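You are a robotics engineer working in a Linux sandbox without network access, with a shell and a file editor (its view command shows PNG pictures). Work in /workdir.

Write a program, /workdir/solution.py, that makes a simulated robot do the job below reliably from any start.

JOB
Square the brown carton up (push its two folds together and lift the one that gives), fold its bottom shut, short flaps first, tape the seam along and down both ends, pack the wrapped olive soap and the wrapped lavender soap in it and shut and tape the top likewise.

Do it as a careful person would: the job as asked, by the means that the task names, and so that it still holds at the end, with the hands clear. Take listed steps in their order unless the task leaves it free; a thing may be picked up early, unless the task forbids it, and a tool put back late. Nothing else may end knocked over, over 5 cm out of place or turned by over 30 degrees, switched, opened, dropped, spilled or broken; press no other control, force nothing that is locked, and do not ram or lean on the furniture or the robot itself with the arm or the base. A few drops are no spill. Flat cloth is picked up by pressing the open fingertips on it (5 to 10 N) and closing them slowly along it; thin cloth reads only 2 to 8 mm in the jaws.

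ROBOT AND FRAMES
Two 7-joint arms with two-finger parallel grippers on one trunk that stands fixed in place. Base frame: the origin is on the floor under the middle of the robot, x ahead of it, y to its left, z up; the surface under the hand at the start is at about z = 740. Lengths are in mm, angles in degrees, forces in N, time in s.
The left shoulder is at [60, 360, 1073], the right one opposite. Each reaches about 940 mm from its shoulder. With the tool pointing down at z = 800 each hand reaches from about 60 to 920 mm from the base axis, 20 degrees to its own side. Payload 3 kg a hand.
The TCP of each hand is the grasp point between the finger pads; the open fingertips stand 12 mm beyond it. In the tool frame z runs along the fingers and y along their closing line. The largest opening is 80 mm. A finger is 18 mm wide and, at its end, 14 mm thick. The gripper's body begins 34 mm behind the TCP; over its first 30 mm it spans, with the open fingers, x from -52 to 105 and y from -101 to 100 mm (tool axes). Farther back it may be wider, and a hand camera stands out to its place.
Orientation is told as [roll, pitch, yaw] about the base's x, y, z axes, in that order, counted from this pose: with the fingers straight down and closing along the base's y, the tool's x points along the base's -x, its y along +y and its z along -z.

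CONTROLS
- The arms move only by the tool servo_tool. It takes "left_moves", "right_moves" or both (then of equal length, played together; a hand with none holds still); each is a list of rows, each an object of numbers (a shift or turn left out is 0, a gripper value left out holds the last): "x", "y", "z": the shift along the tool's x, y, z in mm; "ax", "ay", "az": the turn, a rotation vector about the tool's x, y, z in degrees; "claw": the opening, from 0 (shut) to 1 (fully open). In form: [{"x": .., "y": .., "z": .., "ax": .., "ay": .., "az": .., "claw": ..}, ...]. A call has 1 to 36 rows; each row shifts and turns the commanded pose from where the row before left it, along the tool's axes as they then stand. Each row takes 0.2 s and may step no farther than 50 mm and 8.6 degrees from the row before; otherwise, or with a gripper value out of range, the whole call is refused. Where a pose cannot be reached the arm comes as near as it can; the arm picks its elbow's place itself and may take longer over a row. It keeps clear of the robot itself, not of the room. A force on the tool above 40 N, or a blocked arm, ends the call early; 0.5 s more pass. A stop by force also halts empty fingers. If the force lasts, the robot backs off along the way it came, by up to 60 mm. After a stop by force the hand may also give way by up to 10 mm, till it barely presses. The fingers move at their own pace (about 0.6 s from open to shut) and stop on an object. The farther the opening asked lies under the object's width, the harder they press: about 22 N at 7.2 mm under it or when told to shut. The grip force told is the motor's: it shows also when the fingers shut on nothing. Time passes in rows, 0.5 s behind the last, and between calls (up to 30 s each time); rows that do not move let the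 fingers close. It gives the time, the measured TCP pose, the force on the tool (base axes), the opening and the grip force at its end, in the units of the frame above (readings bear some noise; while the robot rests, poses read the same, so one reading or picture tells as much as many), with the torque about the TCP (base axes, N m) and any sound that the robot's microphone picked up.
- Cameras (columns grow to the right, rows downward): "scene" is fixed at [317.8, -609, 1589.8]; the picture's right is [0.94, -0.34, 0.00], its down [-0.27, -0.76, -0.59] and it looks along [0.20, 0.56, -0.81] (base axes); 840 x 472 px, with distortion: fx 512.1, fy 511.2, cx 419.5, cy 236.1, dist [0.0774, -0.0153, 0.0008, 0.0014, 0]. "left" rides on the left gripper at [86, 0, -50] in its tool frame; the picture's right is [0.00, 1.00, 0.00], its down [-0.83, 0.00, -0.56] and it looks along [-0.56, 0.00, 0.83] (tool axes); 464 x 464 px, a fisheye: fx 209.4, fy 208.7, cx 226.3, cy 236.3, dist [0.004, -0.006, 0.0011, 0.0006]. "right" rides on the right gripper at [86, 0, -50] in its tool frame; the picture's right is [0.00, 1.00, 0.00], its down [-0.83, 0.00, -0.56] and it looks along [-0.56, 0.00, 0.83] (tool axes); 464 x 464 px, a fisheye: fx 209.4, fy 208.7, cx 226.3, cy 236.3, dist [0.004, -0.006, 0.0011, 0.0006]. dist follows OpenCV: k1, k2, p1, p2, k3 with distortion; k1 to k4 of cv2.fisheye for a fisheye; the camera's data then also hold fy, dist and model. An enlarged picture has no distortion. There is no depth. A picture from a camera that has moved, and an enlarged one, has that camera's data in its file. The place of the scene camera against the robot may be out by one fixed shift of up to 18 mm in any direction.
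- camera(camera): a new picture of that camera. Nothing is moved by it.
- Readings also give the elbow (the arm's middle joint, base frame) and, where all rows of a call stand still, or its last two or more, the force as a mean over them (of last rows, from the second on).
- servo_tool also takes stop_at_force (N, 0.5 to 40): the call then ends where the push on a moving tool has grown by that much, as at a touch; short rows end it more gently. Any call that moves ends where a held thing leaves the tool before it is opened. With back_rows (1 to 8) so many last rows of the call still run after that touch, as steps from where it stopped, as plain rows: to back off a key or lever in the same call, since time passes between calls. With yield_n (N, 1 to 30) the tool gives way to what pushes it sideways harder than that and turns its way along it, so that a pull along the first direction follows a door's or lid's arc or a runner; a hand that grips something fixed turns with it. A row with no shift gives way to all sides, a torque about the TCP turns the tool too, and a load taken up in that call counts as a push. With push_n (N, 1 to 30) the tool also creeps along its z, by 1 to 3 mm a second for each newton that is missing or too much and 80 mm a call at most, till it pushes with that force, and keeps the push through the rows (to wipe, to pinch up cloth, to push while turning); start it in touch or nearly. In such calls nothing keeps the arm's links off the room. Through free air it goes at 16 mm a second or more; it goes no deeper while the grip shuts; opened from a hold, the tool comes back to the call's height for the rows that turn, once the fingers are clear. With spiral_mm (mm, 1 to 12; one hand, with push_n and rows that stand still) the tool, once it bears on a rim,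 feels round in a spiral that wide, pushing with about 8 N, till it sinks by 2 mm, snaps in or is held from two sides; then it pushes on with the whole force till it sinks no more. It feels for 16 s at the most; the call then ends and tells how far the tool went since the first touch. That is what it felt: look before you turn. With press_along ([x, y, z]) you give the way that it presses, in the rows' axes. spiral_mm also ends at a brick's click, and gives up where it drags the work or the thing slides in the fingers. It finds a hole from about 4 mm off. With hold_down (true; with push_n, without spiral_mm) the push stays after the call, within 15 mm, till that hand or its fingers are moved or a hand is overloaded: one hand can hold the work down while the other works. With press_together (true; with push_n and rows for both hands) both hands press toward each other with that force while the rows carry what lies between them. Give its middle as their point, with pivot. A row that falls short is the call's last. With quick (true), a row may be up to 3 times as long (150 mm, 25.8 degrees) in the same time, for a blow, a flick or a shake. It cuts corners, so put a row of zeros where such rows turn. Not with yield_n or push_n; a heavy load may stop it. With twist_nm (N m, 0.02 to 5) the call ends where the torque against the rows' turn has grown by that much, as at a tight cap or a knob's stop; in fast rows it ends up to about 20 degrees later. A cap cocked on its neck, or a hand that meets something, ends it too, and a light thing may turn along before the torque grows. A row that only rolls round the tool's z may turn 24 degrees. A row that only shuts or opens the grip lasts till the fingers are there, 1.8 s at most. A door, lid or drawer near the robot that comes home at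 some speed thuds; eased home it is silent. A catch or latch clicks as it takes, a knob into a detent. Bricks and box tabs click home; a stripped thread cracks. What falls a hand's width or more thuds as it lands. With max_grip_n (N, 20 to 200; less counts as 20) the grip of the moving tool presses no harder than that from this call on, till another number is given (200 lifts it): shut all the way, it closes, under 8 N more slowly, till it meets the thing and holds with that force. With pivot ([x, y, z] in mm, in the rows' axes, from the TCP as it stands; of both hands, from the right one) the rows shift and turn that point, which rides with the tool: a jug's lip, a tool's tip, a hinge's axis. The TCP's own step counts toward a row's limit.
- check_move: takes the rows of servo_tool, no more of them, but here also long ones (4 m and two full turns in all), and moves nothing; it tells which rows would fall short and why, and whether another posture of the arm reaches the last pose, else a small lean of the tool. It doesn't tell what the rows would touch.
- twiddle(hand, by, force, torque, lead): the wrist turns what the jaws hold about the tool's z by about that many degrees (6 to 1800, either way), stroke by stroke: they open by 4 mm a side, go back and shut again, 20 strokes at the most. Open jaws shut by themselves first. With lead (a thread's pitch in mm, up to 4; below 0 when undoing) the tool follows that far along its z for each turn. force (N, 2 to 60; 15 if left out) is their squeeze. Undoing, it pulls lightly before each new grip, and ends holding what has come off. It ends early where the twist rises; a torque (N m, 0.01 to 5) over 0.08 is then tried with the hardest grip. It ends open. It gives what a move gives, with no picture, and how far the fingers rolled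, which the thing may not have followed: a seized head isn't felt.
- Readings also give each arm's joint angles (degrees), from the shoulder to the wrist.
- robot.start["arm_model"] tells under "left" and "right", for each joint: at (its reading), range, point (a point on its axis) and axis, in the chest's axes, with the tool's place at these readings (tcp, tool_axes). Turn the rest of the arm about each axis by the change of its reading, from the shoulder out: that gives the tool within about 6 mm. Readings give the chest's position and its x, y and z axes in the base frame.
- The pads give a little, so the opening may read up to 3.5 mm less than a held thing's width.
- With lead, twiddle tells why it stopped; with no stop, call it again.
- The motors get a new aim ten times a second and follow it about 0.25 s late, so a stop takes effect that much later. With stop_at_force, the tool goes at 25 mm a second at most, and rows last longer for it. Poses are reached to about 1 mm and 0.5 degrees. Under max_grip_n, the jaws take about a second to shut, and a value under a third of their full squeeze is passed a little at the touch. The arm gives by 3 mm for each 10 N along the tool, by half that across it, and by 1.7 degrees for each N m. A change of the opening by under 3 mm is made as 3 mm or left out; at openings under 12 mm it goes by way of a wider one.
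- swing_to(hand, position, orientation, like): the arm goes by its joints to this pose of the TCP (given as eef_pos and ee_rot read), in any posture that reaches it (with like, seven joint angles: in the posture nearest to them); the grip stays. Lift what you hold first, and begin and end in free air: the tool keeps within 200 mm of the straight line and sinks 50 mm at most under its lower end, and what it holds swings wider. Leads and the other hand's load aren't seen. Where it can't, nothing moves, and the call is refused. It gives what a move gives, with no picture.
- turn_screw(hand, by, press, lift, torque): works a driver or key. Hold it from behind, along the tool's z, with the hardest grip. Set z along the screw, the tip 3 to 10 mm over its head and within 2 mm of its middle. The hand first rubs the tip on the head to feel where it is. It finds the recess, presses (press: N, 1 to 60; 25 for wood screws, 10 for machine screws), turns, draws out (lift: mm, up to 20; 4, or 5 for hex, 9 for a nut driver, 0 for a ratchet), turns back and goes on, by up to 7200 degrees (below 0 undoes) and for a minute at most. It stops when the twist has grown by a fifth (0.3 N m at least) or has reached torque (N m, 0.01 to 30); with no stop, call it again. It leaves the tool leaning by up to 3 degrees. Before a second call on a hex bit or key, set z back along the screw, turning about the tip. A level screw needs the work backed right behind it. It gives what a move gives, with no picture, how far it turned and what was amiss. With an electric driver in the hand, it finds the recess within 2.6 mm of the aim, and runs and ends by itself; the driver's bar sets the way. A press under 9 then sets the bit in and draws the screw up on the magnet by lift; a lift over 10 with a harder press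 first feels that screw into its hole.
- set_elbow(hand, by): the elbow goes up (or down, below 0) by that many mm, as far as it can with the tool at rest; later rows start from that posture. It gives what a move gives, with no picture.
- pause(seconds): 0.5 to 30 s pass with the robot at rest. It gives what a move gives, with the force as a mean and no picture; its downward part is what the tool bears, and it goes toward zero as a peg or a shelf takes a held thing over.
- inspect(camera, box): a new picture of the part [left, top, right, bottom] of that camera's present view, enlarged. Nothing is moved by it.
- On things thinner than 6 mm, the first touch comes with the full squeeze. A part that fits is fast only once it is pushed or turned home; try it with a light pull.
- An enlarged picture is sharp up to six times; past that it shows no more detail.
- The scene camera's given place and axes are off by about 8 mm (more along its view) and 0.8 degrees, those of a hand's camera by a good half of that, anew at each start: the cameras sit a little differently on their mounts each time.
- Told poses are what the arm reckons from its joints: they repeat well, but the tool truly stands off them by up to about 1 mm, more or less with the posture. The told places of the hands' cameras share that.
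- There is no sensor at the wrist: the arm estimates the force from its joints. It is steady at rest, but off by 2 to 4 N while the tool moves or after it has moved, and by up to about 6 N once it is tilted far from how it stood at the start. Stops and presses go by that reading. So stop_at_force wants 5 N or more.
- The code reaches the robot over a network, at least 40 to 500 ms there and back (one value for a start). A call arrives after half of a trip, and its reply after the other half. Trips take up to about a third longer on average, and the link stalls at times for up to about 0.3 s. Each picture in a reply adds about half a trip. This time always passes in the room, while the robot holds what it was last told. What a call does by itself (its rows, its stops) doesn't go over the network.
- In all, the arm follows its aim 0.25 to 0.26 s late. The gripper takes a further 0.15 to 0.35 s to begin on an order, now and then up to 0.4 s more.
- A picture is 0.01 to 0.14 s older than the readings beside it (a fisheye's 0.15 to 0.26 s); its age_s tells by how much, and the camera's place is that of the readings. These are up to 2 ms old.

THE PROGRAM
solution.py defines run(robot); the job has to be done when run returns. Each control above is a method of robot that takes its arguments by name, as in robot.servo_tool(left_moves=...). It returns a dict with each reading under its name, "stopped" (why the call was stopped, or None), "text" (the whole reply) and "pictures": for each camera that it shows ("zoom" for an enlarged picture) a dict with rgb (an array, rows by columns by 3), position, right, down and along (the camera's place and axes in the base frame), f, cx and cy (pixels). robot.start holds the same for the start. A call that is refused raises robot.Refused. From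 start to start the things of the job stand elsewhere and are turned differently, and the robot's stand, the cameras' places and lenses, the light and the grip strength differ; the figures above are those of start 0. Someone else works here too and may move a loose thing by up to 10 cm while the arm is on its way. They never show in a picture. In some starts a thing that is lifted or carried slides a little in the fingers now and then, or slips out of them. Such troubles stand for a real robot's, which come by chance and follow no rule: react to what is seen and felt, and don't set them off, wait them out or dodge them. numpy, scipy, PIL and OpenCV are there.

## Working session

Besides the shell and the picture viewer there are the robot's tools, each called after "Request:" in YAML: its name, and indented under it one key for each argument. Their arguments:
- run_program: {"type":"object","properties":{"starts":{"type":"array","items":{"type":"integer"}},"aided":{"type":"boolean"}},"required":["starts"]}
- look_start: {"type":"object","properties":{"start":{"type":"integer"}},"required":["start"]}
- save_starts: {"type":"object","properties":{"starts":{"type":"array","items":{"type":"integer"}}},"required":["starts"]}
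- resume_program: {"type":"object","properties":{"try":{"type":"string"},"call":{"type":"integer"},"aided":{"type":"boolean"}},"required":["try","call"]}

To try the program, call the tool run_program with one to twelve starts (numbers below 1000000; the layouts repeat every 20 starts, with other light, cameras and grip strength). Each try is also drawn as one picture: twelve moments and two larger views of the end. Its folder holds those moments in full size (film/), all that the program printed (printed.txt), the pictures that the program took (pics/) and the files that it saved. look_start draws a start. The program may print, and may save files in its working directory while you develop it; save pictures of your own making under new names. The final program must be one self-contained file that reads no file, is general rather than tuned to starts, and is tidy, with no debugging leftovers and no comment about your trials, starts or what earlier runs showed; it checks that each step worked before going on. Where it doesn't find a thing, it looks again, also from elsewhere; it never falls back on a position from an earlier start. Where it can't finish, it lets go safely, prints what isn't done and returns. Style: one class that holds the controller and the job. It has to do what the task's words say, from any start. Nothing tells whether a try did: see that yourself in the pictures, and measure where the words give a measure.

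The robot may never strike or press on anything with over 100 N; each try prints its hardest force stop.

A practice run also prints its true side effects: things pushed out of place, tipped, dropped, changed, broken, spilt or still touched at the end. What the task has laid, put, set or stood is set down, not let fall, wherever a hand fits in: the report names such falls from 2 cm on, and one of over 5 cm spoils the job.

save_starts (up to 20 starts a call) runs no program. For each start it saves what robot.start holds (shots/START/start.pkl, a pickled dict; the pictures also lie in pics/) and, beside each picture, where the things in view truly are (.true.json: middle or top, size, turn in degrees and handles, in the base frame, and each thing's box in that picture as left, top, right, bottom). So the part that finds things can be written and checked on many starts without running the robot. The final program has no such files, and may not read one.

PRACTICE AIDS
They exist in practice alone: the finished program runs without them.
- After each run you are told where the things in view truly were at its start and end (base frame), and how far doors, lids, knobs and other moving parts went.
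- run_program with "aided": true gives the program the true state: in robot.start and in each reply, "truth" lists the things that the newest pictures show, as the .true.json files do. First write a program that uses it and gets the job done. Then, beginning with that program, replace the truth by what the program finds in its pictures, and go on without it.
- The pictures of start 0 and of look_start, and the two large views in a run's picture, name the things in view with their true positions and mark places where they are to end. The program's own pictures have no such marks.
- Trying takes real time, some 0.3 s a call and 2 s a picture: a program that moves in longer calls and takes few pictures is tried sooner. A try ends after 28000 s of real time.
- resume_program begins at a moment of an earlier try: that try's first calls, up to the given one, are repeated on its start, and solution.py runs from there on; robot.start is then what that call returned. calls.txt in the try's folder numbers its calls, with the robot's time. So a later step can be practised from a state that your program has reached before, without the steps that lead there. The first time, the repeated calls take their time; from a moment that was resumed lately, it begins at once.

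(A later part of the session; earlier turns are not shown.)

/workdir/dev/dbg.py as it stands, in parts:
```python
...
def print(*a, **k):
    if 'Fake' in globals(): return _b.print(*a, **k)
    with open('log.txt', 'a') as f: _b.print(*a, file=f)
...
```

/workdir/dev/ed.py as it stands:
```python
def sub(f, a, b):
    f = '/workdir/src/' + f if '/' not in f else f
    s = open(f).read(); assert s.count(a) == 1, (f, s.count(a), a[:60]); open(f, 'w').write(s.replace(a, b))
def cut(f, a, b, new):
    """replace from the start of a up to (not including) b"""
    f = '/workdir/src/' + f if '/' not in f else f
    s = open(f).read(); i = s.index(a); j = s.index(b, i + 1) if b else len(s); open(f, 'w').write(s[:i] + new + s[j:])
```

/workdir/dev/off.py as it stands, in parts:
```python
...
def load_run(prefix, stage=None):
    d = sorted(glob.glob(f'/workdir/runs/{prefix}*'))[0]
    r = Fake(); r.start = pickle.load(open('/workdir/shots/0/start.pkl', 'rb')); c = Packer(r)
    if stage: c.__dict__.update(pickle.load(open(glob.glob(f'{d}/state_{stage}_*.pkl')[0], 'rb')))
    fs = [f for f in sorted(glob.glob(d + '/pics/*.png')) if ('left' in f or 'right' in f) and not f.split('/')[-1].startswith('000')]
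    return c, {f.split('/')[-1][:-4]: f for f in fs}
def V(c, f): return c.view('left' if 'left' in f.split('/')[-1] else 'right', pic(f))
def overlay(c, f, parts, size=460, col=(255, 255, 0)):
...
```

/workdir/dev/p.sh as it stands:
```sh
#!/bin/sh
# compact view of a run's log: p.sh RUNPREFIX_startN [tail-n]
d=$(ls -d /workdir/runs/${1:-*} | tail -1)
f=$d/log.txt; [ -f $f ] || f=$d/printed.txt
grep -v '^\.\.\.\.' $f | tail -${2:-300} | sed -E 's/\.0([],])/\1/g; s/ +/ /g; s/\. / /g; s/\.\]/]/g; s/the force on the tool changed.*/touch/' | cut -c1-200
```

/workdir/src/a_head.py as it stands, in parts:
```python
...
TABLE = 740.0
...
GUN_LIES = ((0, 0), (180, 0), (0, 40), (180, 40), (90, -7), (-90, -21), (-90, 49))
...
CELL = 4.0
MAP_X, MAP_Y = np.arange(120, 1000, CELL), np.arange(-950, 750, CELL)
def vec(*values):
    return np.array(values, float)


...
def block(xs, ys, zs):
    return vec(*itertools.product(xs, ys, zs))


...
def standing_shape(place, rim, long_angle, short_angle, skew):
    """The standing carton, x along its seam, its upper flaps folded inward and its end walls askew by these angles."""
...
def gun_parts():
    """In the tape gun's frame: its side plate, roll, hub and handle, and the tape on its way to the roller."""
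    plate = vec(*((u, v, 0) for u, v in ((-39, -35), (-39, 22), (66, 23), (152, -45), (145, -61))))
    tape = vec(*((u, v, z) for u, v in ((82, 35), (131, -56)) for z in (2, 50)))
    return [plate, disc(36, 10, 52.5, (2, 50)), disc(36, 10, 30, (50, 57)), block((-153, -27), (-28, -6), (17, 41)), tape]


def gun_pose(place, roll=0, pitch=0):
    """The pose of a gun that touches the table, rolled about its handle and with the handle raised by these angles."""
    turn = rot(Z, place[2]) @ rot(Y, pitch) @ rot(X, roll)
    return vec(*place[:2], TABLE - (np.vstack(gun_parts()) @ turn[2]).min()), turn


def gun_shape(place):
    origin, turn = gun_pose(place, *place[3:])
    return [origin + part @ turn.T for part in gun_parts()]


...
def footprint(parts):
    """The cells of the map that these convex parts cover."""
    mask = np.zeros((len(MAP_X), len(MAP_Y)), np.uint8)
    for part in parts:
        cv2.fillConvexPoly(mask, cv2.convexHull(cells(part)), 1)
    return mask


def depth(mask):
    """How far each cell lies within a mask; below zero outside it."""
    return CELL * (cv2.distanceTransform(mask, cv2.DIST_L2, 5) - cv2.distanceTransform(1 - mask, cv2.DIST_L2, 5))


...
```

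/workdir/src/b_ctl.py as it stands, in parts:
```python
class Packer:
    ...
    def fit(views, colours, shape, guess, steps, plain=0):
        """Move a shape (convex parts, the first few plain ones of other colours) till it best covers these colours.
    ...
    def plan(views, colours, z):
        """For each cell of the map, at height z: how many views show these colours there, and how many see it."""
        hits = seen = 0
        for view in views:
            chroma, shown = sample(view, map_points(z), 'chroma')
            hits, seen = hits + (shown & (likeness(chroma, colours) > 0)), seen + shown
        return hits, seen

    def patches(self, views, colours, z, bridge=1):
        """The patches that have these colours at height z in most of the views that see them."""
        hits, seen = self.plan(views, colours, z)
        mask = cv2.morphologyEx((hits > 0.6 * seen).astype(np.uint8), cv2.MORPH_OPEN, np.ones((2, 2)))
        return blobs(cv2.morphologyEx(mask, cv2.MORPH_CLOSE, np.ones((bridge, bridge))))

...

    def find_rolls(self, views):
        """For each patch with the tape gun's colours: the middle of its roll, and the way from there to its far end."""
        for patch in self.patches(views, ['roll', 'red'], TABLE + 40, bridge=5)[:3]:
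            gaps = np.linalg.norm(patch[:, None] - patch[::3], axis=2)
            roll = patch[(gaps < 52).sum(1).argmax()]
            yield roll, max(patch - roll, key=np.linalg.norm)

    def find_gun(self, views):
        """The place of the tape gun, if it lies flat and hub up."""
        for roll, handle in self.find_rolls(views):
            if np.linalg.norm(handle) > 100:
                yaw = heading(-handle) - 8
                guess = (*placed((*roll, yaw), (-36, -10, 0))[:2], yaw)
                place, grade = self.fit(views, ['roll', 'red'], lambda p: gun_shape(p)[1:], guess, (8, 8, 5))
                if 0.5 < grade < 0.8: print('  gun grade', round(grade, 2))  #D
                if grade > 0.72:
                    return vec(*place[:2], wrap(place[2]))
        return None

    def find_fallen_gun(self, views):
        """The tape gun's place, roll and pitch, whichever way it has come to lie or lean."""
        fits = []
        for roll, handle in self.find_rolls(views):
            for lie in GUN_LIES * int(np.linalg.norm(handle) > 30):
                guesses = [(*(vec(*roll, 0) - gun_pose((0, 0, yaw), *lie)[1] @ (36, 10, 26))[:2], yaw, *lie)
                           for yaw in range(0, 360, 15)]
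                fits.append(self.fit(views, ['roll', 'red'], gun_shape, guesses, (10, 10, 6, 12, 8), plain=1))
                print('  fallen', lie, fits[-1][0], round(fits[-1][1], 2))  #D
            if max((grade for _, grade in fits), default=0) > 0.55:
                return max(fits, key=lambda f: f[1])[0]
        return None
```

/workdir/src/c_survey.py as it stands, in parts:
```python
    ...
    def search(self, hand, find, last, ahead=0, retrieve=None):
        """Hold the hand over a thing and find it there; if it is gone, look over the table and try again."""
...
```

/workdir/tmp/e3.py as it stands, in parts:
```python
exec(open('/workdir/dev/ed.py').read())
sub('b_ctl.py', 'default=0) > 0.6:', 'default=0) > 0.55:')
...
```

View /workdir/tmp/a.jpg

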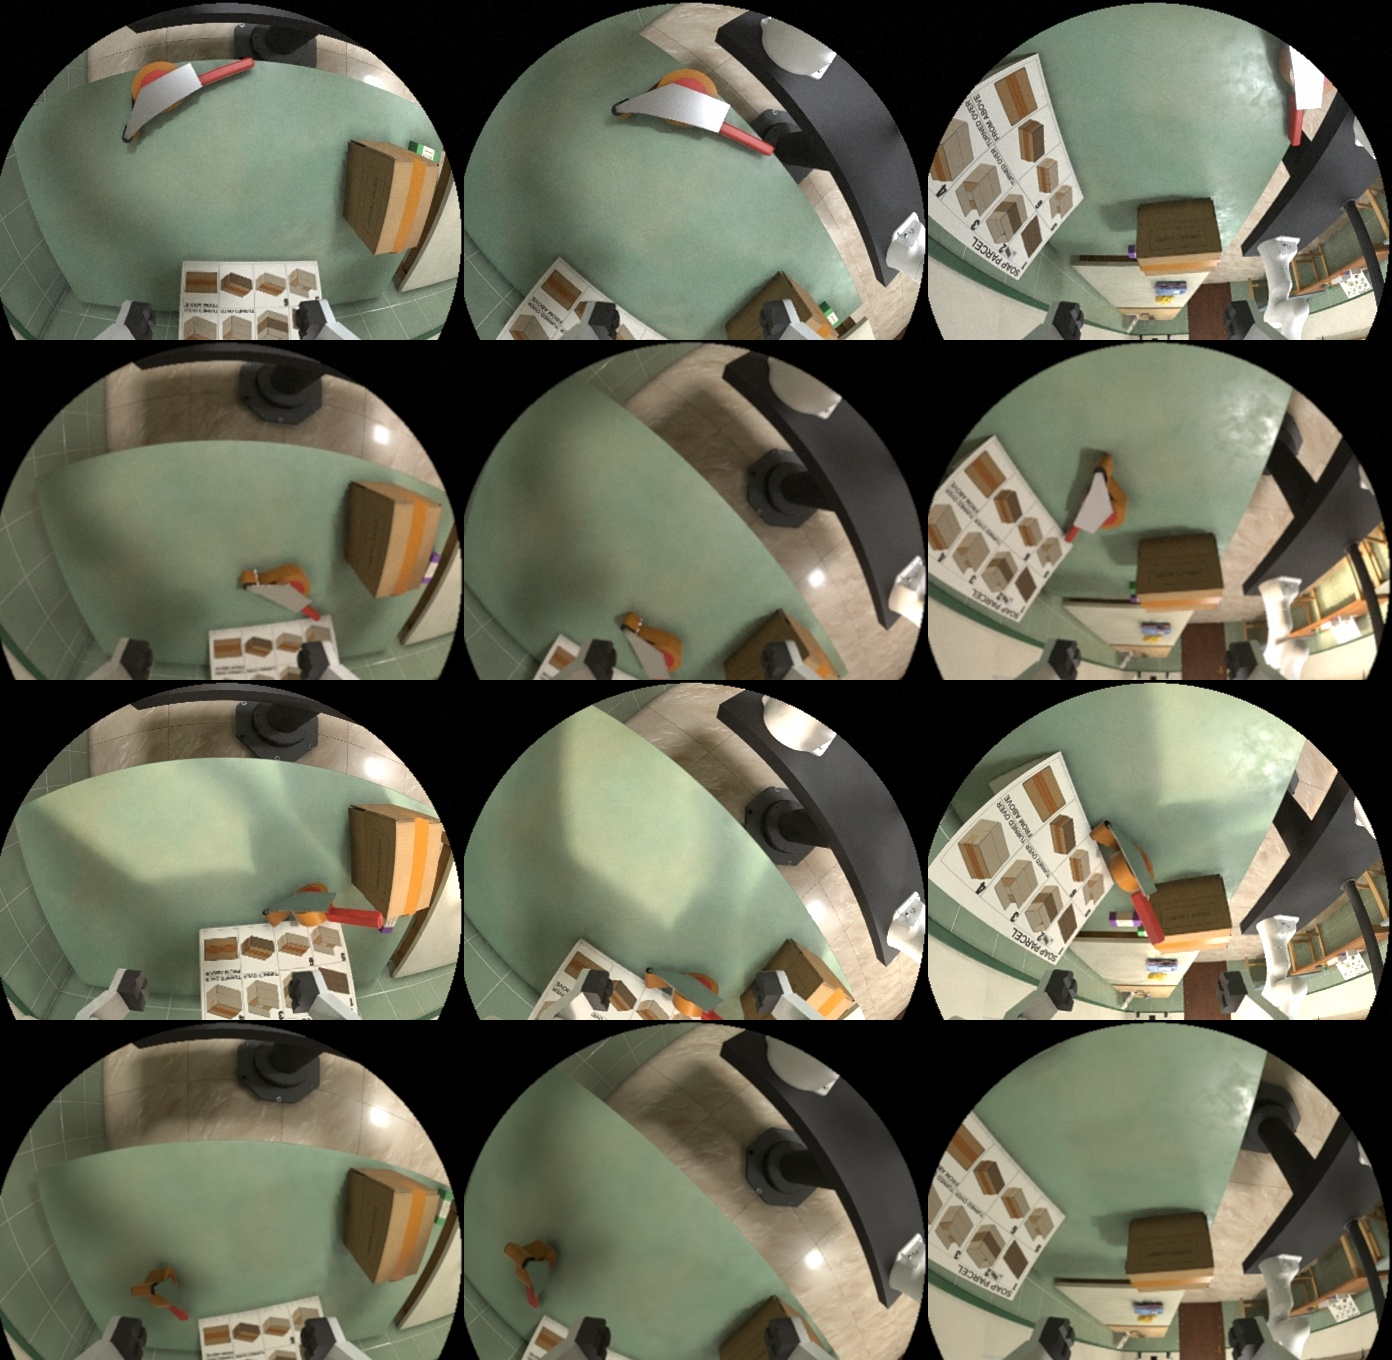

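```bash
cd /workdir; sh dev/p.sh 062_start6 1000 | sed -n '/^== 3/,/^== 5/p' | grep -v '^seat\|^carry\|^grip' | cut -c1-175 | head -62
```

```text
== 3 squaring the carton up call 102
[106|182s] pinched 0.5 11.8 FL [-1 10 1] FR [ 2 -13 -2]
[108|189s] down FL [-0 10 7] FR [ 3 -10 -3]
[115] standing [558.7 81.2 -88.3 -0.1 2.1] 0.92 err [ 0.7 -0.8 -0.3] W89 b:0,-0,0,0 t:0,0,1,-0
[119|208s] flap held 3.4 FL [ 0 -2 0] FR [-1 2 1]
[127] standing [549.3 109.2 5.9 0.2 15.5] 0.94 err [ 0.3 -1.8 -1.1] W73 b:0,-0,0,0 t:0,0,1,-0
[130|229s] spread FL [-0 -1 7] FR [-3 0 8]
[136] standing [549.6 108.4 8.3 -39.7 0.8] 0.89 err [ 0.6 -1.1 0.3] W89 b:0,-0,-40,-39 t:0,0,1,0
q l [733 135 978] q[ 14 41 5 71 1 78 -64] r [367 83 979] q[ 21 3 36 132 -15 40 -30]
[138|245s] stroked FL [-2 -2 6] FR [2 0 5]
[139|246s] creased FL [-4 -3 -0] FR [ 6 1 -1]
[145] standing [548.5 108.2 9.4 -38.8 1.6] 0.91 err [-0 -2.3 0.4] W88 b:85,88,-40,-39 t:0,0,0,1
[147|264s] long FL [-4 1 13] FR [ 1 -5 4]
[153] standing [551.5 95.8 9.2 37.5 1.3] 0.96 err [-1 3.3 -0.8] W87 b:88,88,42,33 t:0,0,2,1
== 4 folding the bottom shut call 153
[158|282s] held C [557, 45, 866] y9.0 t92 W87 b:89,90,71,84 t:0,0,0,19 FL [-4 -3 17] FR [1 0 2]
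gun [ 690.9 -486 10.5] [ 689 -486 10]
[170] start true [149.6 2.4 -67.7] in-hand [2.3 1.7 4.4] turn 0.4 pitch 1.4 FR [ 2 -0 -8] FL [-3 -4 17] w 22.0 
[175] rolled to (104, 20) true [117.3 -1.9 16.4] in-hand [-2.6 4.9 -0.8] turn 1.5 pitch 0.1 FR [ 7 1 -7] FL [-3 -3 17] w 22.0 
Trying again, as the tape does not take hold.
gun [ 698.1 -486.1 10.6] [ 696 -485 10]
[191] standing [507.5 65.7 -21.3 43.8 0.7] 0.91 err [-1.5 -5.8 -1.3] W87 b:89,89,39,51 t:0,0,0,8
[195|365s] pinched 1.3 9.6 FL [ 5 8 -0] FR [ -2 -12 -1]
[197|373s] down FL [-2 8 2] FR [ 2 -10 1]
[204] standing [570.3 102.2 6.8 45.3 0 ] 0.92 err [ 0.3 -7.3 -0.2] W89 b:87,88,39,51 t:0,0,0,7
[209|395s] held C [577, 32, 866] y7.0 t90 W89 b:90,90,90,90 t:0,0,1,7 FL [-5 0 20] FR [1 0 0]
gun [ 698 -485.9 11.3] [ 696 -485 10]
[221] start true [145.5 17.3 -67.9] in-hand [ 0.5 -0.5 17.7] turn -0.1 pitch -0.6 FR [ 2 -0 -8] FL [-2 -0 19] w 22.0 
Trying again, as the gun has slid in the fingers.
 STOP 229 stopped in row 3 (right hand): touch
gun [ 693.9 -489.2 10.4] [ 692 -488 10]
[239] standing [569 108.2 9.3 53.8 1 ] 0.94 err [-0.5 -1.8 0.3] W88 b:89,89,53,53 t:0,0,1,7
[244|466s] held C [578, 34, 866] y9.0 t90 W88 b:90,90,90,90 t:0,0,1,8 FL [-3 -2 18] FR [-0 -1 -1]
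gun [ 694.5 -489.6 10.6] [ 692 -488 10]
[256] start true [149.1 2.2 -66.7] in-hand [0.8 2.2 5 ] turn 0.8 pitch 1.8 FR [ 1 -3 -6] FL [-4 -1 19] w 22.0 
[261] rolled to (104, 20) true [106.6 -2 17.4] in-hand [-2.5 1.4 -0.3] turn 0.5 pitch 0.3 FR [ 1 0 -6] FL [-2 -2 18] w 22.0 rr
 STOP 262 stopped in row 7 (right hand): touch
[263] touch 1.3 true [105.4 -1.6 13.9] in-hand [-1 0 0.2] turn 0.0 pitch 0.3 FR [ 1 -1 -3] FL [-2 -2 18] w 22.0 rrr
[265] rolled to (20, 11) true [20.8 0 12.4] in-hand [-2.6 1.8 -0.4] turn 0.6 pitch 0.2 FR [5 1 1] FL [-2 -1 18] w 22.0 rr
[268] rolled to (-100, 11) true [-97.5 -2 12.9] in-hand [-1.8 0.6 -1.9] turn 0.1 pitch -0.2 FR [3 0 2] FL [-0 0 1] w 22.0 rrr
q l [650 121 932] q[24 28 -3 99 7 61 26] r [ 305 61 1005] q[ 46 -8 3 159 142 62 -59]
[274] rolled to (-116, -57) true [-123.9 -6.4 -74 ] in-hand [ 1.7 -13.8 -7.9] turn -4.4 pitch -2.1 FR [-3 -1 -5] FL [ 0 2 18] w 23.6 rr
[277] blade 52 true [-124.8 -7.1 -64.5] in-hand [ 3.4 -19.7 -8.4] turn -6.1 pitch -2.2 FR [-1 -1 -8] FL [-1 2 18] w 23.9 
 >> 278 heard: snap
[279] blade 48 true [-124.2 -7.4 -62.2] in-hand [ 3.3 -19.3 -8.5] turn -6.2 pitch -2.4 FR [-1 0 -9] FL [-0 1 18] w 23.9 s
gun [ 699.1 -485.8 10.2] [ 697 -486 10]
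[296] standing [570.1 108.2 9.6 85.2 1.1] 0.95 err [ 0.6 -1.3 0.6] W87 b:90,90,90,90 t:0,0,1,7
tape [44 48] [[26, 29, 31, 28, 26], [35, 34, 36, 34, 32]]
== 5 taping the bottom call 300
```

```bash
cd /workdir; grep -h -E '^\[[0-9]+\|[0-9]+s\] (long|held)' runs/05[0-9]*/log.txt runs/062*/log.txt | cut -c1-130 | sed -E 's/ +/ /g; s/\.0//g; s/\. / /g' | awk '/long/{printf "%s | ", $0; next}{print}' | grep ' C ' | sed -E 's/\[[0-9]+\|[0-9]+s\] //g' | cut -c1-170 | head -50
```

```text
long C [542, 18, 866] y2 t90 W88 b:90,90,90,90 t:0,-0,0,2 FL [-3 6 13.] FR [ 1 -6 8.] | held C [541, 17, 866] y2 t90 W88 b:90,90,87,88 t:0,-0,1,1 FL [ 3 -2 12.] FR [ 1 1 
held C [550, 13, 866] y5 t90 W88 b:90,90,90,90 t:0,-0,1,1 FL [-2 0 9.] FR [ 0 0 -1.]
held C [552, 13, 866] y5 t90 W88 b:90,90,90,90 t:0,-0,1,0 FL [2 1 8.] FR [ 1 1 -2.]
held C [552, 12, 866] y5 t90 W88 b:90,90,90,90 t:0,-0,1,0 FL [-0 -0 9.] FR [ 1 -0 -2.]
held C [553, 12, 866] y6 t90 W88 b:90,90,90,90 t:0,-0,1,0 FL [-1 0 7.] FR [ 0 1 -1.]
long C [448, 117, 866] y5 t90 Wnan b:90,90,90,90 t:0,nan,1,1 FL [-0 -1 11.] FR [-0 -4 7.] | held C [448, 116, 866] y5 t90 Wnan b:90,90,87,88 t:0,nan,1,1 FL [-1 1 12.] FR 
long C [543, 11, 866] y3 t90 Wnan b:90,90,90,90 t:0,nan,0,2 FL [-0 2 12.] FR [ 2 -3 8.] | held C [542, 10, 866] y3 t90 Wnan b:90,90,87,87 t:0,nan,1,1 FL [ 2 -1 11.] FR [ 
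held C [555, 6, 866] y8 t90 W87 b:90,90,90,89 t:0,nan,1,1 FL [-2 -3 8.] FR [1 0 0.]
held C [568, 2, 866] y12 t90 W87 b:90,90,90,89 t:0,nan,2,1 FL [-2 -0 8.] FR [0 1 0.]
held C [585, 1, 866] y17 t90 W87 b:90,90,90,90 t:0,nan,2,1 FL [-1 -1 6.] FR [1 1 0.]
long C [560, 12, 866] y1 t90 W89 b:90,90,90,90 t:0,-0,2,0 FL [-3 3 12.] FR [-0 -2 11.] | held C [558, 13, 866] y2 t90 W88 b:90,90,87,88 t:0,-0,1,1 FL [-3 -1 11.] FR [ 0 0
held C [558, 13, 866] y2 t90 W88 b:90,90,88,89 t:0,-0,2,1 FL [-1 1 9.] FR [ 1 -2 -0.]
held C [558, 12, 866] y2 t90 W87 b:90,90,88,88 t:0,-0,1,1 FL [-3 -2 10.] FR [ 1 1 -1.]
held C [560, 12, 866] y3 t90 W87 b:90,90,90,90 t:0,-0,1,1 FL [-1 -2 7.] FR [-0 -1 -0.]
held C [560, 11, 866] y3 t90 W87 b:90,90,90,90 t:0,-0,1,0 FL [-3 0 7.] FR [ 2 0 -0.]
held C [561, 11, 866] y3 t90 W87 b:90,90,90,90 t:0,-0,1,0 FL [-2 -1 6.] FR [ 1 -1 0.]
held C [561, 10, 866] y3 t90 W87 b:90,90,90,90 t:0,-0,2,-0 FL [0 1 8.] FR [ 1 -2 0.]
held C [561, 10, 866] y3 t90 W87 b:90,90,90,90 t:0,-0,2,-0 FL [-2 -0 9.] FR [-0 1 -0.]
long C [538, 31, 866] y3 t90 Wnan b:90,90,88,90 t:0,nan,2,0 FL [-1 4 9.] FR [-0 -4 10.] | held C [536, 32, 866] y3 t90 Wnan b:90,90,87,88 t:0,nan,1,1 FL [ 1 0 10.] FR [-0
long C [458, 120, 866] y19 t90 W88 b:90,90,90,90 t:0,nan,1,1 FL [-4 2 15.] FR [ 1 -2 6.] | held C [456, 119, 866] y20 t90 W87 b:90,90,90,90 t:0,nan,1,0 FL [-3 -1 19.] FR 
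held C [457, 119, 866] y20 t90 W87 b:90,90,90,90 t:0,nan,2,-1 FL [-2 0 18.] FR [-0 -1 0.]
held C [460, 121, 866] y21 t90 W87 b:90,90,90,90 t:0,nan,2,-1 FL [-3 -1 17.] FR [ 1 0 -1.]
long C [554, -1, 866] y6 t90 Wnan b:90,90,90,90 t:-0,0,-1,2 FL [-3 2 14.] FR [ 0 -4 9.] | held C [553, -3, 866] y6 t90 Wnan b:90,90,90,90 t:-0,0,1,1 FL [-3 -1 17.] FR [ 1
held C [558, -6, 866] y7 t90 W87 b:90,90,90,90 t:-0,0,3,-2 FL [-5 1 19.] FR [ 1 1 -0.]
held C [563, -7, 866] y7 t90 W87 b:90,90,90,90 t:-0,0,3,-2 FL [-5 1 20.] FR [-0 -1 0.]
long C [549, 22, 866] y7 t90 Wnan b:90,91,90,90 t:0,nan,-0,0 FL [-2 5 13.] FR [ 2 -4 10.] | held C [548, 21, 866] y7 t90 Wnan b:90,90,90,90 t:0,nan,0,-0 FL [-4 1 18.] FR 
held C [548, 21, 866] y7 t90 Wnan b:90,90,90,90 t:0,nan,1,-0 FL [-2 1 18.] FR [ 0 -1 0.]
held C [548, 21, 866] y7 t90 Wnan b:90,90,90,90 t:0,nan,1,0 FL [-3 -0 18.] FR [ 1 -1 1.]
long C [564, 22, 866] y10 t90 W87 b:90,90,90,90 t:0,-0,-1,2 FL [-4 -0 11.] FR [ 3 -0 5.] | held C [564, 19, 866] y10 t90 W87 b:90,90,90,90 t:0,-0,1,0 FL [-5 -0 19.] FR [-
long C [576, 14, 792] y-169 t90 W88 b:90,90,90,90 t:90,90,90,90 FL [-3 3 13.] FR [ 1 -5 7.] | held C [576, 14, 792] y-169 t90 W88 b:90,nan,90,90 t:90,90,90,90 FL [-5 1 19
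long C [467, 124, 866] y18 t90 W88 b:90,90,90,90 t:0,nan,1,0 FL [-4 2 14.] FR [ 0 -4 9.] | held C [466, 124, 866] y18 t90 W88 b:90,90,90,90 t:0,0,1,1 FL [-2 -1 18.] FR [ 
long C [486, 127, 792] y-158 t90 W88 b:90,90,90,90 t:90,90,90,90 FL [-4 0 24.] FR [-0 -5 13.] | held C [486, 127, 792] y-158 t90 W88 b:90,nan,90,90 t:90,90,90,90 FL [ 0 -
long C [564, 33, 866] y9 t90 Wnan b:90,90,90,90 t:0,-0,1,1 FL [-3 3 13.] FR [-0 -5 10.] | held C [563, 32, 866] y9 t90 Wnan b:90,90,90,90 t:0,-0,1,1 FL [-3 -2 16.] FR [1 
long C [558, 30, 866] y11 t90 Wnan b:90,90,90,90 t:0,nan,0,1 FL [0 5 8.] FR [ 1 -5 9.] | held C [557, 29, 866] y11 t90 Wnan b:90,90,90,90 t:0,nan,1,0 FL [-4 0 17.] FR [ 0
long C [573, 26, 792] y-167 t90 W87 b:90,90,90,90 t:90,90,90,90 FL [-5 2 19.] FR [-3 -6 15.] | held C [573, 26, 792] y-167 t90 W87 b:90,nan,90,90 t:90,90,90,90 FL [-1 1 1
long FL [-2 4 8.] FR [ 1 -3 5.] | held C [555, 40, 866] y9 t90 W87 b:90,90,90,90 t:0,-0,2,1 FL [-3 0 15.] FR [-0 -0 -1.]
held C [555, 41, 866] y9 t90 W87 b:90,90,90,90 t:0,-0,2,1 FL [-4 0 17.] FR [ 2 -0 -2.]
long FL [-1 5 10.] FR [-0 -5 4.] | held C [558, 32, 866] y11 t90 W88 b:90,90,89,90 t:0,-0,0,1 FL [-2 0 14.] FR [ 0 1 -1.]
long FL [-2 6 8.] FR [-4 -7 9.] | held C [564, 34, 866] y8 t90 Wnan b:90,90,90,90 t:0,nan,1,1 FL [-1 -1 17.] FR [-2 -3 2.]
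long FL [-2 6 8.] FR [-2 -6 7.] | held C [513, 52, 866] y14 t90 W87 b:90,90,90,90 t:-0,0,2,-0 FL [-3 4 19.] FR [-1 -0 1.]
long FL [-4 1 13.] FR [ 1 -5 4.] | held C [557, 45, 866] y9 t92 W87 b:89,90,71,84 t:0,0,0,19 FL [-4 -3 17.] FR [1 0 2.]
held C [577, 32, 866] y7 t90 W89 b:90,90,90,90 t:0,0,1,7 FL [-5 0 20.] FR [1 0 0.]
held C [578, 34, 866] y9 t90 W88 b:90,90,90,90 t:0,0,1,8 FL [-3 -2 18.] FR [-0 -1 -1.]
```

```bash
cd /workdir; python3 - <<'E'
import glob,re
for f in sorted(glob.glob('runs/0[56]*/log.txt')):
    L=open(f).read().split('\n'); out=[]
    for i,l in enumerate(L):
        if re.search(r'\] creased',l) or re.search(r'\] long ',l):
            nx=next((m for m in L[i+1:i+4] if 'standing' in m),'')
            a=re.search(r'standing \[(.*?)\]',nx)
            if not a: continue
            v=[float(x) for x in a[1].split()]
            t=re.search(r'b:(\S+) t:(\S+)',nx)
            if 'creased' in l:
                F=re.search(r'FL \[(.*?)\] FR \[(.*?)\]',l)
                out.append('S'+('' if not t else ' '+(t[1] if not t[1].startswith('90,90,90') and not t[1].startswith('90,nan') else t[2])[:6]))
            else: out.append(f'L {v[3]:.0f}')
    if out: print(f.split('/')[1], ' | '.join(out))
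E
```

```text
050_start13 S 88,89, | L 46
050_start14 S 84,88, | L 44
050_start17 S 86,89, | L 47
050_start6 S 86,90, | L 45
050_start9 S 87,90, | L 46
051_start14 S 86,88, | L 45
051_start6 S 87,90, | L 44
051_start9 S 86,90, | L 47
055_start11 S 86,89, | L 45 | S 87,87, | L 45
055_start14 S 87,86, | L 44 | S 88,87, | L 47
055_start6 S 87,90, | L 45
055_start9 S 87,89, | L 46 | S 89,88, | L 49
056_start21 S | L 40 | S | L 42
056_start23 S | L 41 | S | L 42
056_start32 S | L 40 | S | L 42
056_start35 S | L 44
056_start36 S | L 41 | S | L 41
056_start38 S | L 40 | S | L 41
062_start0 S 88,90, | L 40
062_start13 S 89,85, | L 43
062_start21 S 87,89, | L 41
062_start35 S 88,90, | L 43
062_start6 S 85,88, | L 38
```

```bash
cd /workdir; grep -A1 -h '\] long ' runs/055*/log.txt runs/062*/log.txt | grep standing | sed -E 's/ +/ /g' | cut -c1-130; diff <(sed -n '/def fold_short_flaps/,/def fold_flaps/p' tmp/src_055/e_shut.py) <(sed -n '/def fold_short_flaps/,/def fold_flaps/p' src/e_shut.py)
```

```text
[142] standing [552.8 95.5 10.8 45.1 2.5] 0.96 err [-1.2 -1. 0.8] W87 b:89,89,46,46 t:0,-0,0,1
[302] standing [558.6 88.9 12.1 44.8 -2.7] 0.97 err [ 0.1 -0.6 1.1] W88 b:90,90,90,90 t:88,88,45,45
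[143] standing [444.9 198.5 19.6 44. 3.4] 0.89 err [0.4 1. 1.6] W88 b:88,88,45,45 t:0,0,0,1
[304] standing [456. 198.1 22.9 47.3 -0.5] 0.95 err [1. 0.1 0.9] W88 b:90,90,90,90 t:88,88,47,48
[142] standing [552.9 107.9 9.7 45.3 0.8] 0.97 err [ 0.4 -1.1 0.7] Wnan b:88,90,46,46 t:0,-0,1,1
[152] standing [546.4 104.9 11.1 46. 4.1] 0.93 err [ 0.4 -1.1 0.1] Wnan b:89,89,45,45 t:0,nan,1,1
[313] standing [553.4 99.5 13.2 48.8 -2.7] 0.97 err [ 1.4 -1. 0.2] W87 b:90,90,90,90 t:89,89,48,48
[133] standing [548.1 107.7 11.2 40. 3.4] 0.87 err [ 0.1 -0.3 1.2] W87 b:89,90,41,41 t:0,-0,0,2
[147] standing [545.4 109.5 10.9 42.6 1.8] 0.96 err [-0.1 0.5 -0.1] W88 b:88,88,42,41 t:0,-0,0,1
[154] standing [555.9 108.3 8.5 40.9 1.4] 0.92 err [-0.6 -2.7 -0.5] W88 b:89,89,40,41 t:0,0,0,1
[144] standing [497.2 129.8 14.8 42.8 2.6] 0.88 err [-0.3 1.3 0.8] W87 b:89,90,42,43 t:-0,0,0,1
[153] standing [551.5 95.8 9.2 37.5 1.3] 0.96 err [-1. 3.3 -0.8] W87 b:88,88,42,33 t:0,0,2,1
17c17
<         dbg(self, 'stroked', 'left')  #D
---
>         dbg(self, 'stroked')  #D
19c19
<         dbg(self, 'creased', 'left')  #D
---
>         dbg(self, 'creased')  #D
24c24
<         """Push both long flaps up from outside and down flat."""
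---
>         """Push both long flaps up from outside and down flat; they go down only if the short ones lie flat."""
30,31c30,31
<         self.both([pushing(angle) for angle in np.linspace(0, 90, 16)] + [self.mirrored(32, 0, 25)], step=7, loaded=True)
<         dbg(self, 'long', 'scene')  #D
---
>         self.both([pushing(angle) for angle in np.linspace(0, 90, 16)], step=7, loaded=True)
>         dbg(self, 'long')  #D
33a34
>         self.need(self.flap_angle > 30, 'the long flaps do not fold in')
34a36
>     def fold_flaps(self):
```

```bash
cd /workdir; cat dev/ed.py; cat > tmp/e1.py <<'E'
exec(open('/workdir/dev/ed.py').read())
sub('a_head', "block((-153, -27), (-28, -6), (17, 41))", "block((-153, -27), (-28, -6), (12, 46))")
cut('b_ctl', "    def find_rolls(self, views):", "    def find_gun(self", '')
sub('b_ctl', """        for roll, handle in self.find_rolls(views):
            if np.linalg.norm(handle) > 100:
""", """        for patch in self.patches(views, ['roll', 'red'], TABLE + 40, bridge=5)[:3]:
            gaps = np.linalg.norm(patch[:, None] - patch[::3], axis=2)
            roll = patch[(gaps < 52).sum(1).argmax()]
            handle = max(patch - roll, key=np.linalg.norm)
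            if np.linalg.norm(handle) > 100:
""")
s = open('/workdir/src/b_ctl.py').read()
s = s[:s.index("    def find_fallen_gun")] + '''    def spot_gun(self, views):
        """Roughly where the tape gun is, however it lies: the most of its colours on the right arm's part of the table."""
        carton = depth(footprint(standing_shape(self.carton, self.rim, 90, 90, 0)))
        within = (self.ground > -60) & (MAP_Y[None, :] < 200) & (carton < -10)
        votes = 0
        for height in range(20, 121, 20):
            hits, seen = self.plan(views, ['roll', 'red'], TABLE + height)
            votes = votes + (within & (hits > 1) & (hits > 0.6 * seen))
        votes = cv2.GaussianBlur(votes.astype(np.float32), (0, 0), 45 / CELL)
        row, column = np.unravel_index(votes.argmax(), votes.shape)
        print('spot gun', MAP_X[row], MAP_Y[column], votes.max())  #D
        return vec(MAP_X[row], MAP_Y[column]) if votes.max() > 0.1 else None

    def find_fallen_gun(self, views, near):
        """The tape gun's place, roll and pitch, whichever way it has come to lie or lean near this point."""
        fits = []
        for lie in GUN_LIES:
            guesses = [(*near + shift - (gun_pose((0, 0, yaw), *lie)[1] @ (25, 0, 26))[:2], yaw, *lie)
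                       for yaw in range(0, 360, 15) for shift in itertools.product((-35, 0, 35), repeat=2)]
            fits.append(self.fit(views, ['roll', 'red'], gun_shape, guesses, (15, 15, 8, 12, 8), plain=1))
            print('  fallen', lie, fits[-1][0], round(fits[-1][1], 2))  #D
        place, grade = max(fits, key=lambda f: f[1])
        return place if grade > 0.5 else None
'''
open('/workdir/src/b_ctl.py', 'w').write(s)
E
cp -r src tmp/src_062; python3 tmp/e1.py
cat > tmp/t11.py <<'E'
exec(open('/workdir/dev/off.py').read())
T = (('0',(273,277,281),(511,-122,769)),('0',(301,306,310),(340,-369,767)),('6',(383,387,391),(685,-17,827)),('6',(409,413,417),(840,-445,789)),('13',(276,280,285),(547,-138,769)),
 ('13',(335,339,343),(770,-88,767)),('21',(287,291,295),(668,-43,827)),('21',(313,317,322),(710,-531,838)),('35',(280,284,288),(656,-45,827)),('35',(348,352,356),(664,-69,827)))
ims=[]; _p=print
for s,ks,t in T:
    c,P=load_run('062_start'+s,4); fs=[P[f'{k:03d}_right'] for k in ks]; vs=[V(c,f) for f in fs]; t0=time.time()
    out=[]; print=lambda *a: out.append(a)
    n=c.spot_gun(vs); p=c.find_fallen_gun(vs,n); print=_p
    g=[o[-1] for o in out[1:]]
    if p is None: print(s,t,out[0][1:],g,None); continue
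    o,R=gun_pose(p,*p[3:]); print(s,t,np.round(out[0][1:],2),np.round(vec(*g)*100),p,'err',o+R@(0,0,29)-t,round(time.time()-t0))
    ims.append(np.hstack([overlay(c,f,gun_shape(p),200) for f in fs]))
ims+= [ims[0]*0]*(len(ims)%2)
cv2.imwrite('tmp/a.jpg',np.vstack([np.hstack(ims[i:i+2]) for i in range(0,len(ims),2)]))
E
python3 tmp/t11.py
```

```text
def sub(f, a, b):
    f = '/workdir/src/' + f if '/' not in f else f
    s = open(f).read(); assert s.count(a) == 1, (f, s.count(a), a[:60]); open(f, 'w').write(s.replace(a, b))
def cut(f, a, b, new):
    """replace from the start of a up to (not including) b"""
    f = '/workdir/src/' + f if '/' not in f else f
    s = open(f).read(); i = s.index(a); j = s.index(b, i + 1) if b else len(s); open(f, 'w').write(s[:i] + new + s[j:])Traceback (most recent call last):
  File "/workdir/tmp/e1.py", line 2, in <module>
    sub('a_head', "block((-153, -27), (-28, -6), (17, 41))", "block((-153, -27), (-28, -6), (12, 46))")
    ~~~^^^^^^^^^^^^^^^^^^^^^^^^^^^^^^^^^^^^^^^^^^^^^^^^^^^^^^^^^^^^^^^^^^^^^^^^^^^^^^^^^^^^^^^^^^^^^^^^
  File "<string>", line 3, in sub
FileNotFoundError: [Errno 2] No such file or directory: '/workdir/src/a_head'
Traceback (most recent call last):
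  File "/workdir/tmp/t11.py", line 8, in <module>
    n=c.spot_gun(vs); p=c.find_fallen_gun(vs,n); print=_p
      ^^^^^^^^^^
AttributeError: 'Packer' object has no attribute 'spot_gun'. Did you mean: 'see_gun'?
```

```bash
cd /workdir; sed -i "s#f = '/workdir/src/' + f if '/' not in f else f#f = '/workdir/src/' + f.removesuffix('.py') + '.py' if '/' not in f else f#" dev/ed.py; python3 tmp/e1.py && python3 tmp/t11.py
```

```text
0 (511, -122, 769) [ 528.  -154.     2.8] [78. 46. 59. 47. 63. 60. 48.] [ 518.9 -121.5  298.2   13.4   -1.9] err [ 1.5 -1.8  8.6] 3
0 (340, -369, 767) [ 324.  -422.     0.7] [21. 66.  0. 48. 19. 27. 24.] [ 343.1 -364.2  293.8  167.9   -2.5] err [-1.9  1.2  3.1] 3
6 (685, -17, 827) [664.  -66.    1.2] [36. 56. 80. 57. 55. 43. 80.] [648.9 -20.2 244.  -94.7  47.7] err [ -9.4 -14.3  -0.1] 3
6 (840, -445, 789) [ 784.  -470.     1.2] [52. 28. 29. 43. 43. 68. 53.] [ 838.4 -412.3  196.   -90.2  -17.4] err [6.4 4.8 2.3] 3
13 (547, -138, 769) [ 560.  -174.     2.9] [80. 63. 63. 52. 65. 60. 56.] [ 553.1 -139.1  292.6   15.    -2.2] err [-1.3 -2.9  9.6] 3
13 (770, -88, 767) [ 700.  -146.     0.7] [24. 67. 29. 63. 40. 67. 23.] [ 768.7  -92.7  230.9 -179.7   -1.7] err [-1.8 -5.5  0.9] 3
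21 (668, -43, 827) [652.  -94.    1.4] [79. 49. 54. 59. 73. 80. 87.] [637.7 -42.8 252.1 -90.3  49.4] err [-2.7 -8.6 -0.8] 3
21 (710, -531, 838) [ 744. -578.    2.] [72. 60. 58. 63. 59. 63. 66.] [ 769.9 -538.7  199.2  -37.2  -17.1] err [ 72.1 -22.  -43.5] 3
35 (656, -45, 827) [684.  -26.    0.9] [43. 56. 47. 36. 58. 54. 71.] [633.8 -66.3 307.6 -91.5  49.1] err [ 0.4 -3.2 -0.5] 3
35 (664, -69, 827) [692.  -46.    0.9] [33. 42. 41. 44. 58. 52. 56.] [726.3  47.3 254.8 136.7 -11.8] err [ 41.9 117.4 -24.9] 4
```

View /workdir/tmp/a.jpg

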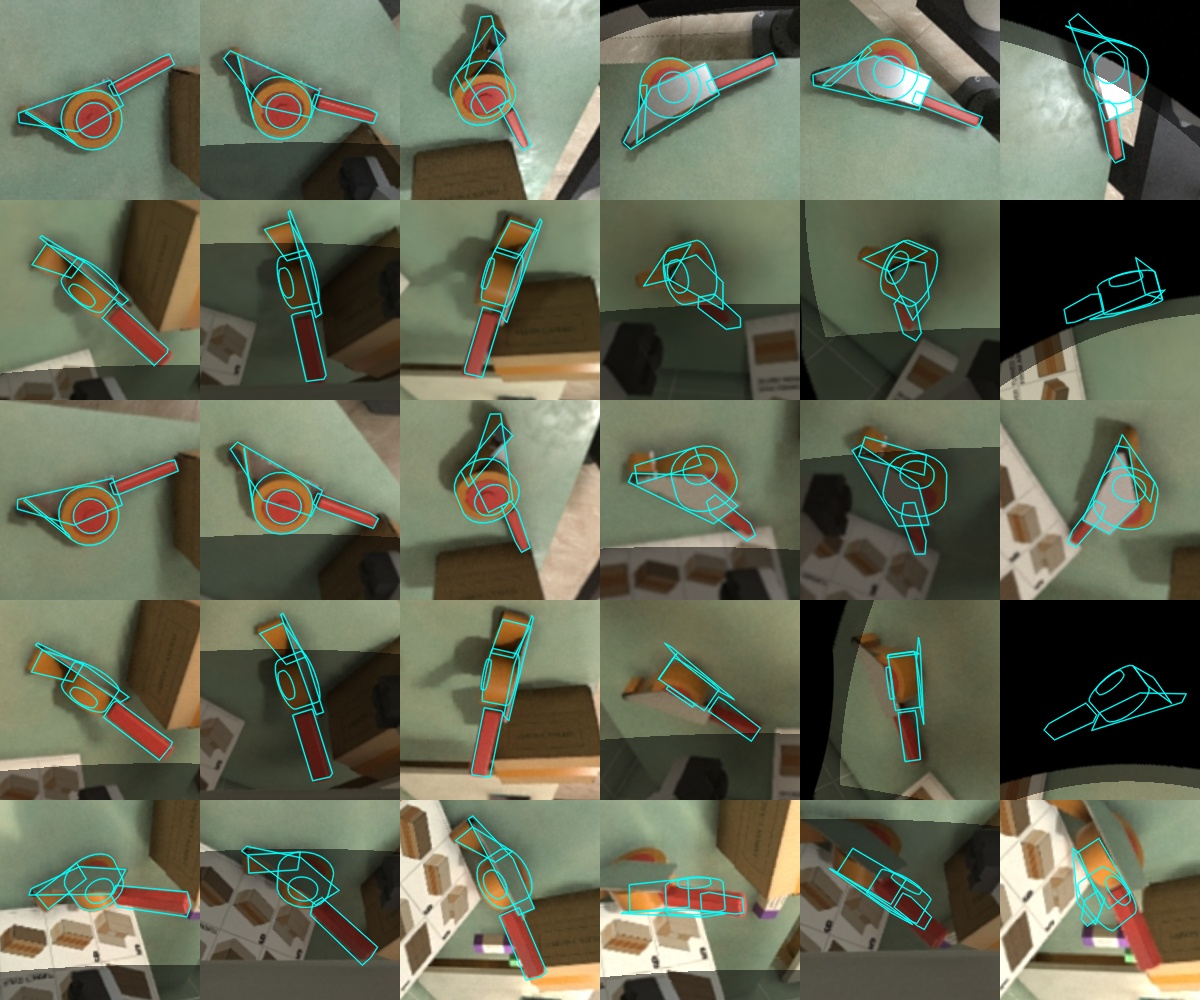

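```bash
cd /workdir; cat > tmp/e1.py <<'E'
exec(open('/workdir/dev/ed.py').read())
cut('b_ctl', "    def find_fallen_gun", None, '''    def find_fallen_gun(self, views, near):
        """The tape gun's place, roll and pitch, whichever way it has come to lie or lean near this point."""
        def best(guesses):
            return self.fit(views, ['roll', 'red'], gun_shape, guesses, (15, 15, 8, 12, 8), plain=1)

        def around(lie):
            return [(*near + shift - (gun_pose((0, 0, yaw), *lie)[1] @ (25, 0, 26))[:2], yaw, *lie)
                    for yaw in range(0, 360, 15) for shift in itertools.product((-35, 0, 35), repeat=2)]

        place, grade = best([best(around(lie))[0] for lie in GUN_LIES])
        print('  fallen', place, round(grade, 2))  #D
        return place if grade > 0.5 else None
''')
E
python3 tmp/e1.py;  python3 tmp/t11.py
```

```text
0 (511, -122, 769) [ 528.  -154.     2.8] [77.] [ 518.8 -121.5  298.3   13.2   -1.9] err [ 1.5 -1.8  8.5] 4
0 (340, -369, 767) [ 324.  -422.     0.7] [66.] [ 343.1 -364.9  293.5  167.6   -3.4] err [-1.9  0.1  4.8] 4
6 (685, -17, 827) [664.  -66.    1.2] [81.] [650.3 -20.  244.3 -93.7  50. ] err [ -8.  -14.2   0.1] 4
6 (840, -445, 789) [ 784.  -470.     1.2] [68.] [ 838.1 -414.1  195.1  -89.2  -18.6] err [5.7 2.9 1.7] 4
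13 (547, -138, 769) [ 560.  -174.     2.9] [79.] [ 553.8 -139.7  292.7   15.    -2.3] err [-0.6 -3.5  9.7] 4
13 (770, -88, 767) [ 700.  -146.     0.7] [66.] [769.1 -92.2 230.9 180.9  -1. ] err [-0.9 -4.9  1.2] 4
21 (668, -43, 827) [652.  -94.    1.4] [87.] [636.  -46.6 251.5 -91.1  48.7] err [ -4.4 -12.4  -0.7] 4
21 (710, -531, 838) [ 744. -578.    2.] [72.] [ 770.1 -539.1  199.4  -37.   -16.8] err [ 72.2 -22.4 -44.3] 4
35 (656, -45, 827) [684.  -26.    0.9] [71.] [633.3 -64.3 307.4 -91.7  48.8] err [-0.  -1.2 -0.5] 4
35 (664, -69, 827) [692.  -46.    0.9] [58.] [726.8  48.6 254.5 136.4 -11.6] err [ 42.4 118.9 -25.3] 4
```

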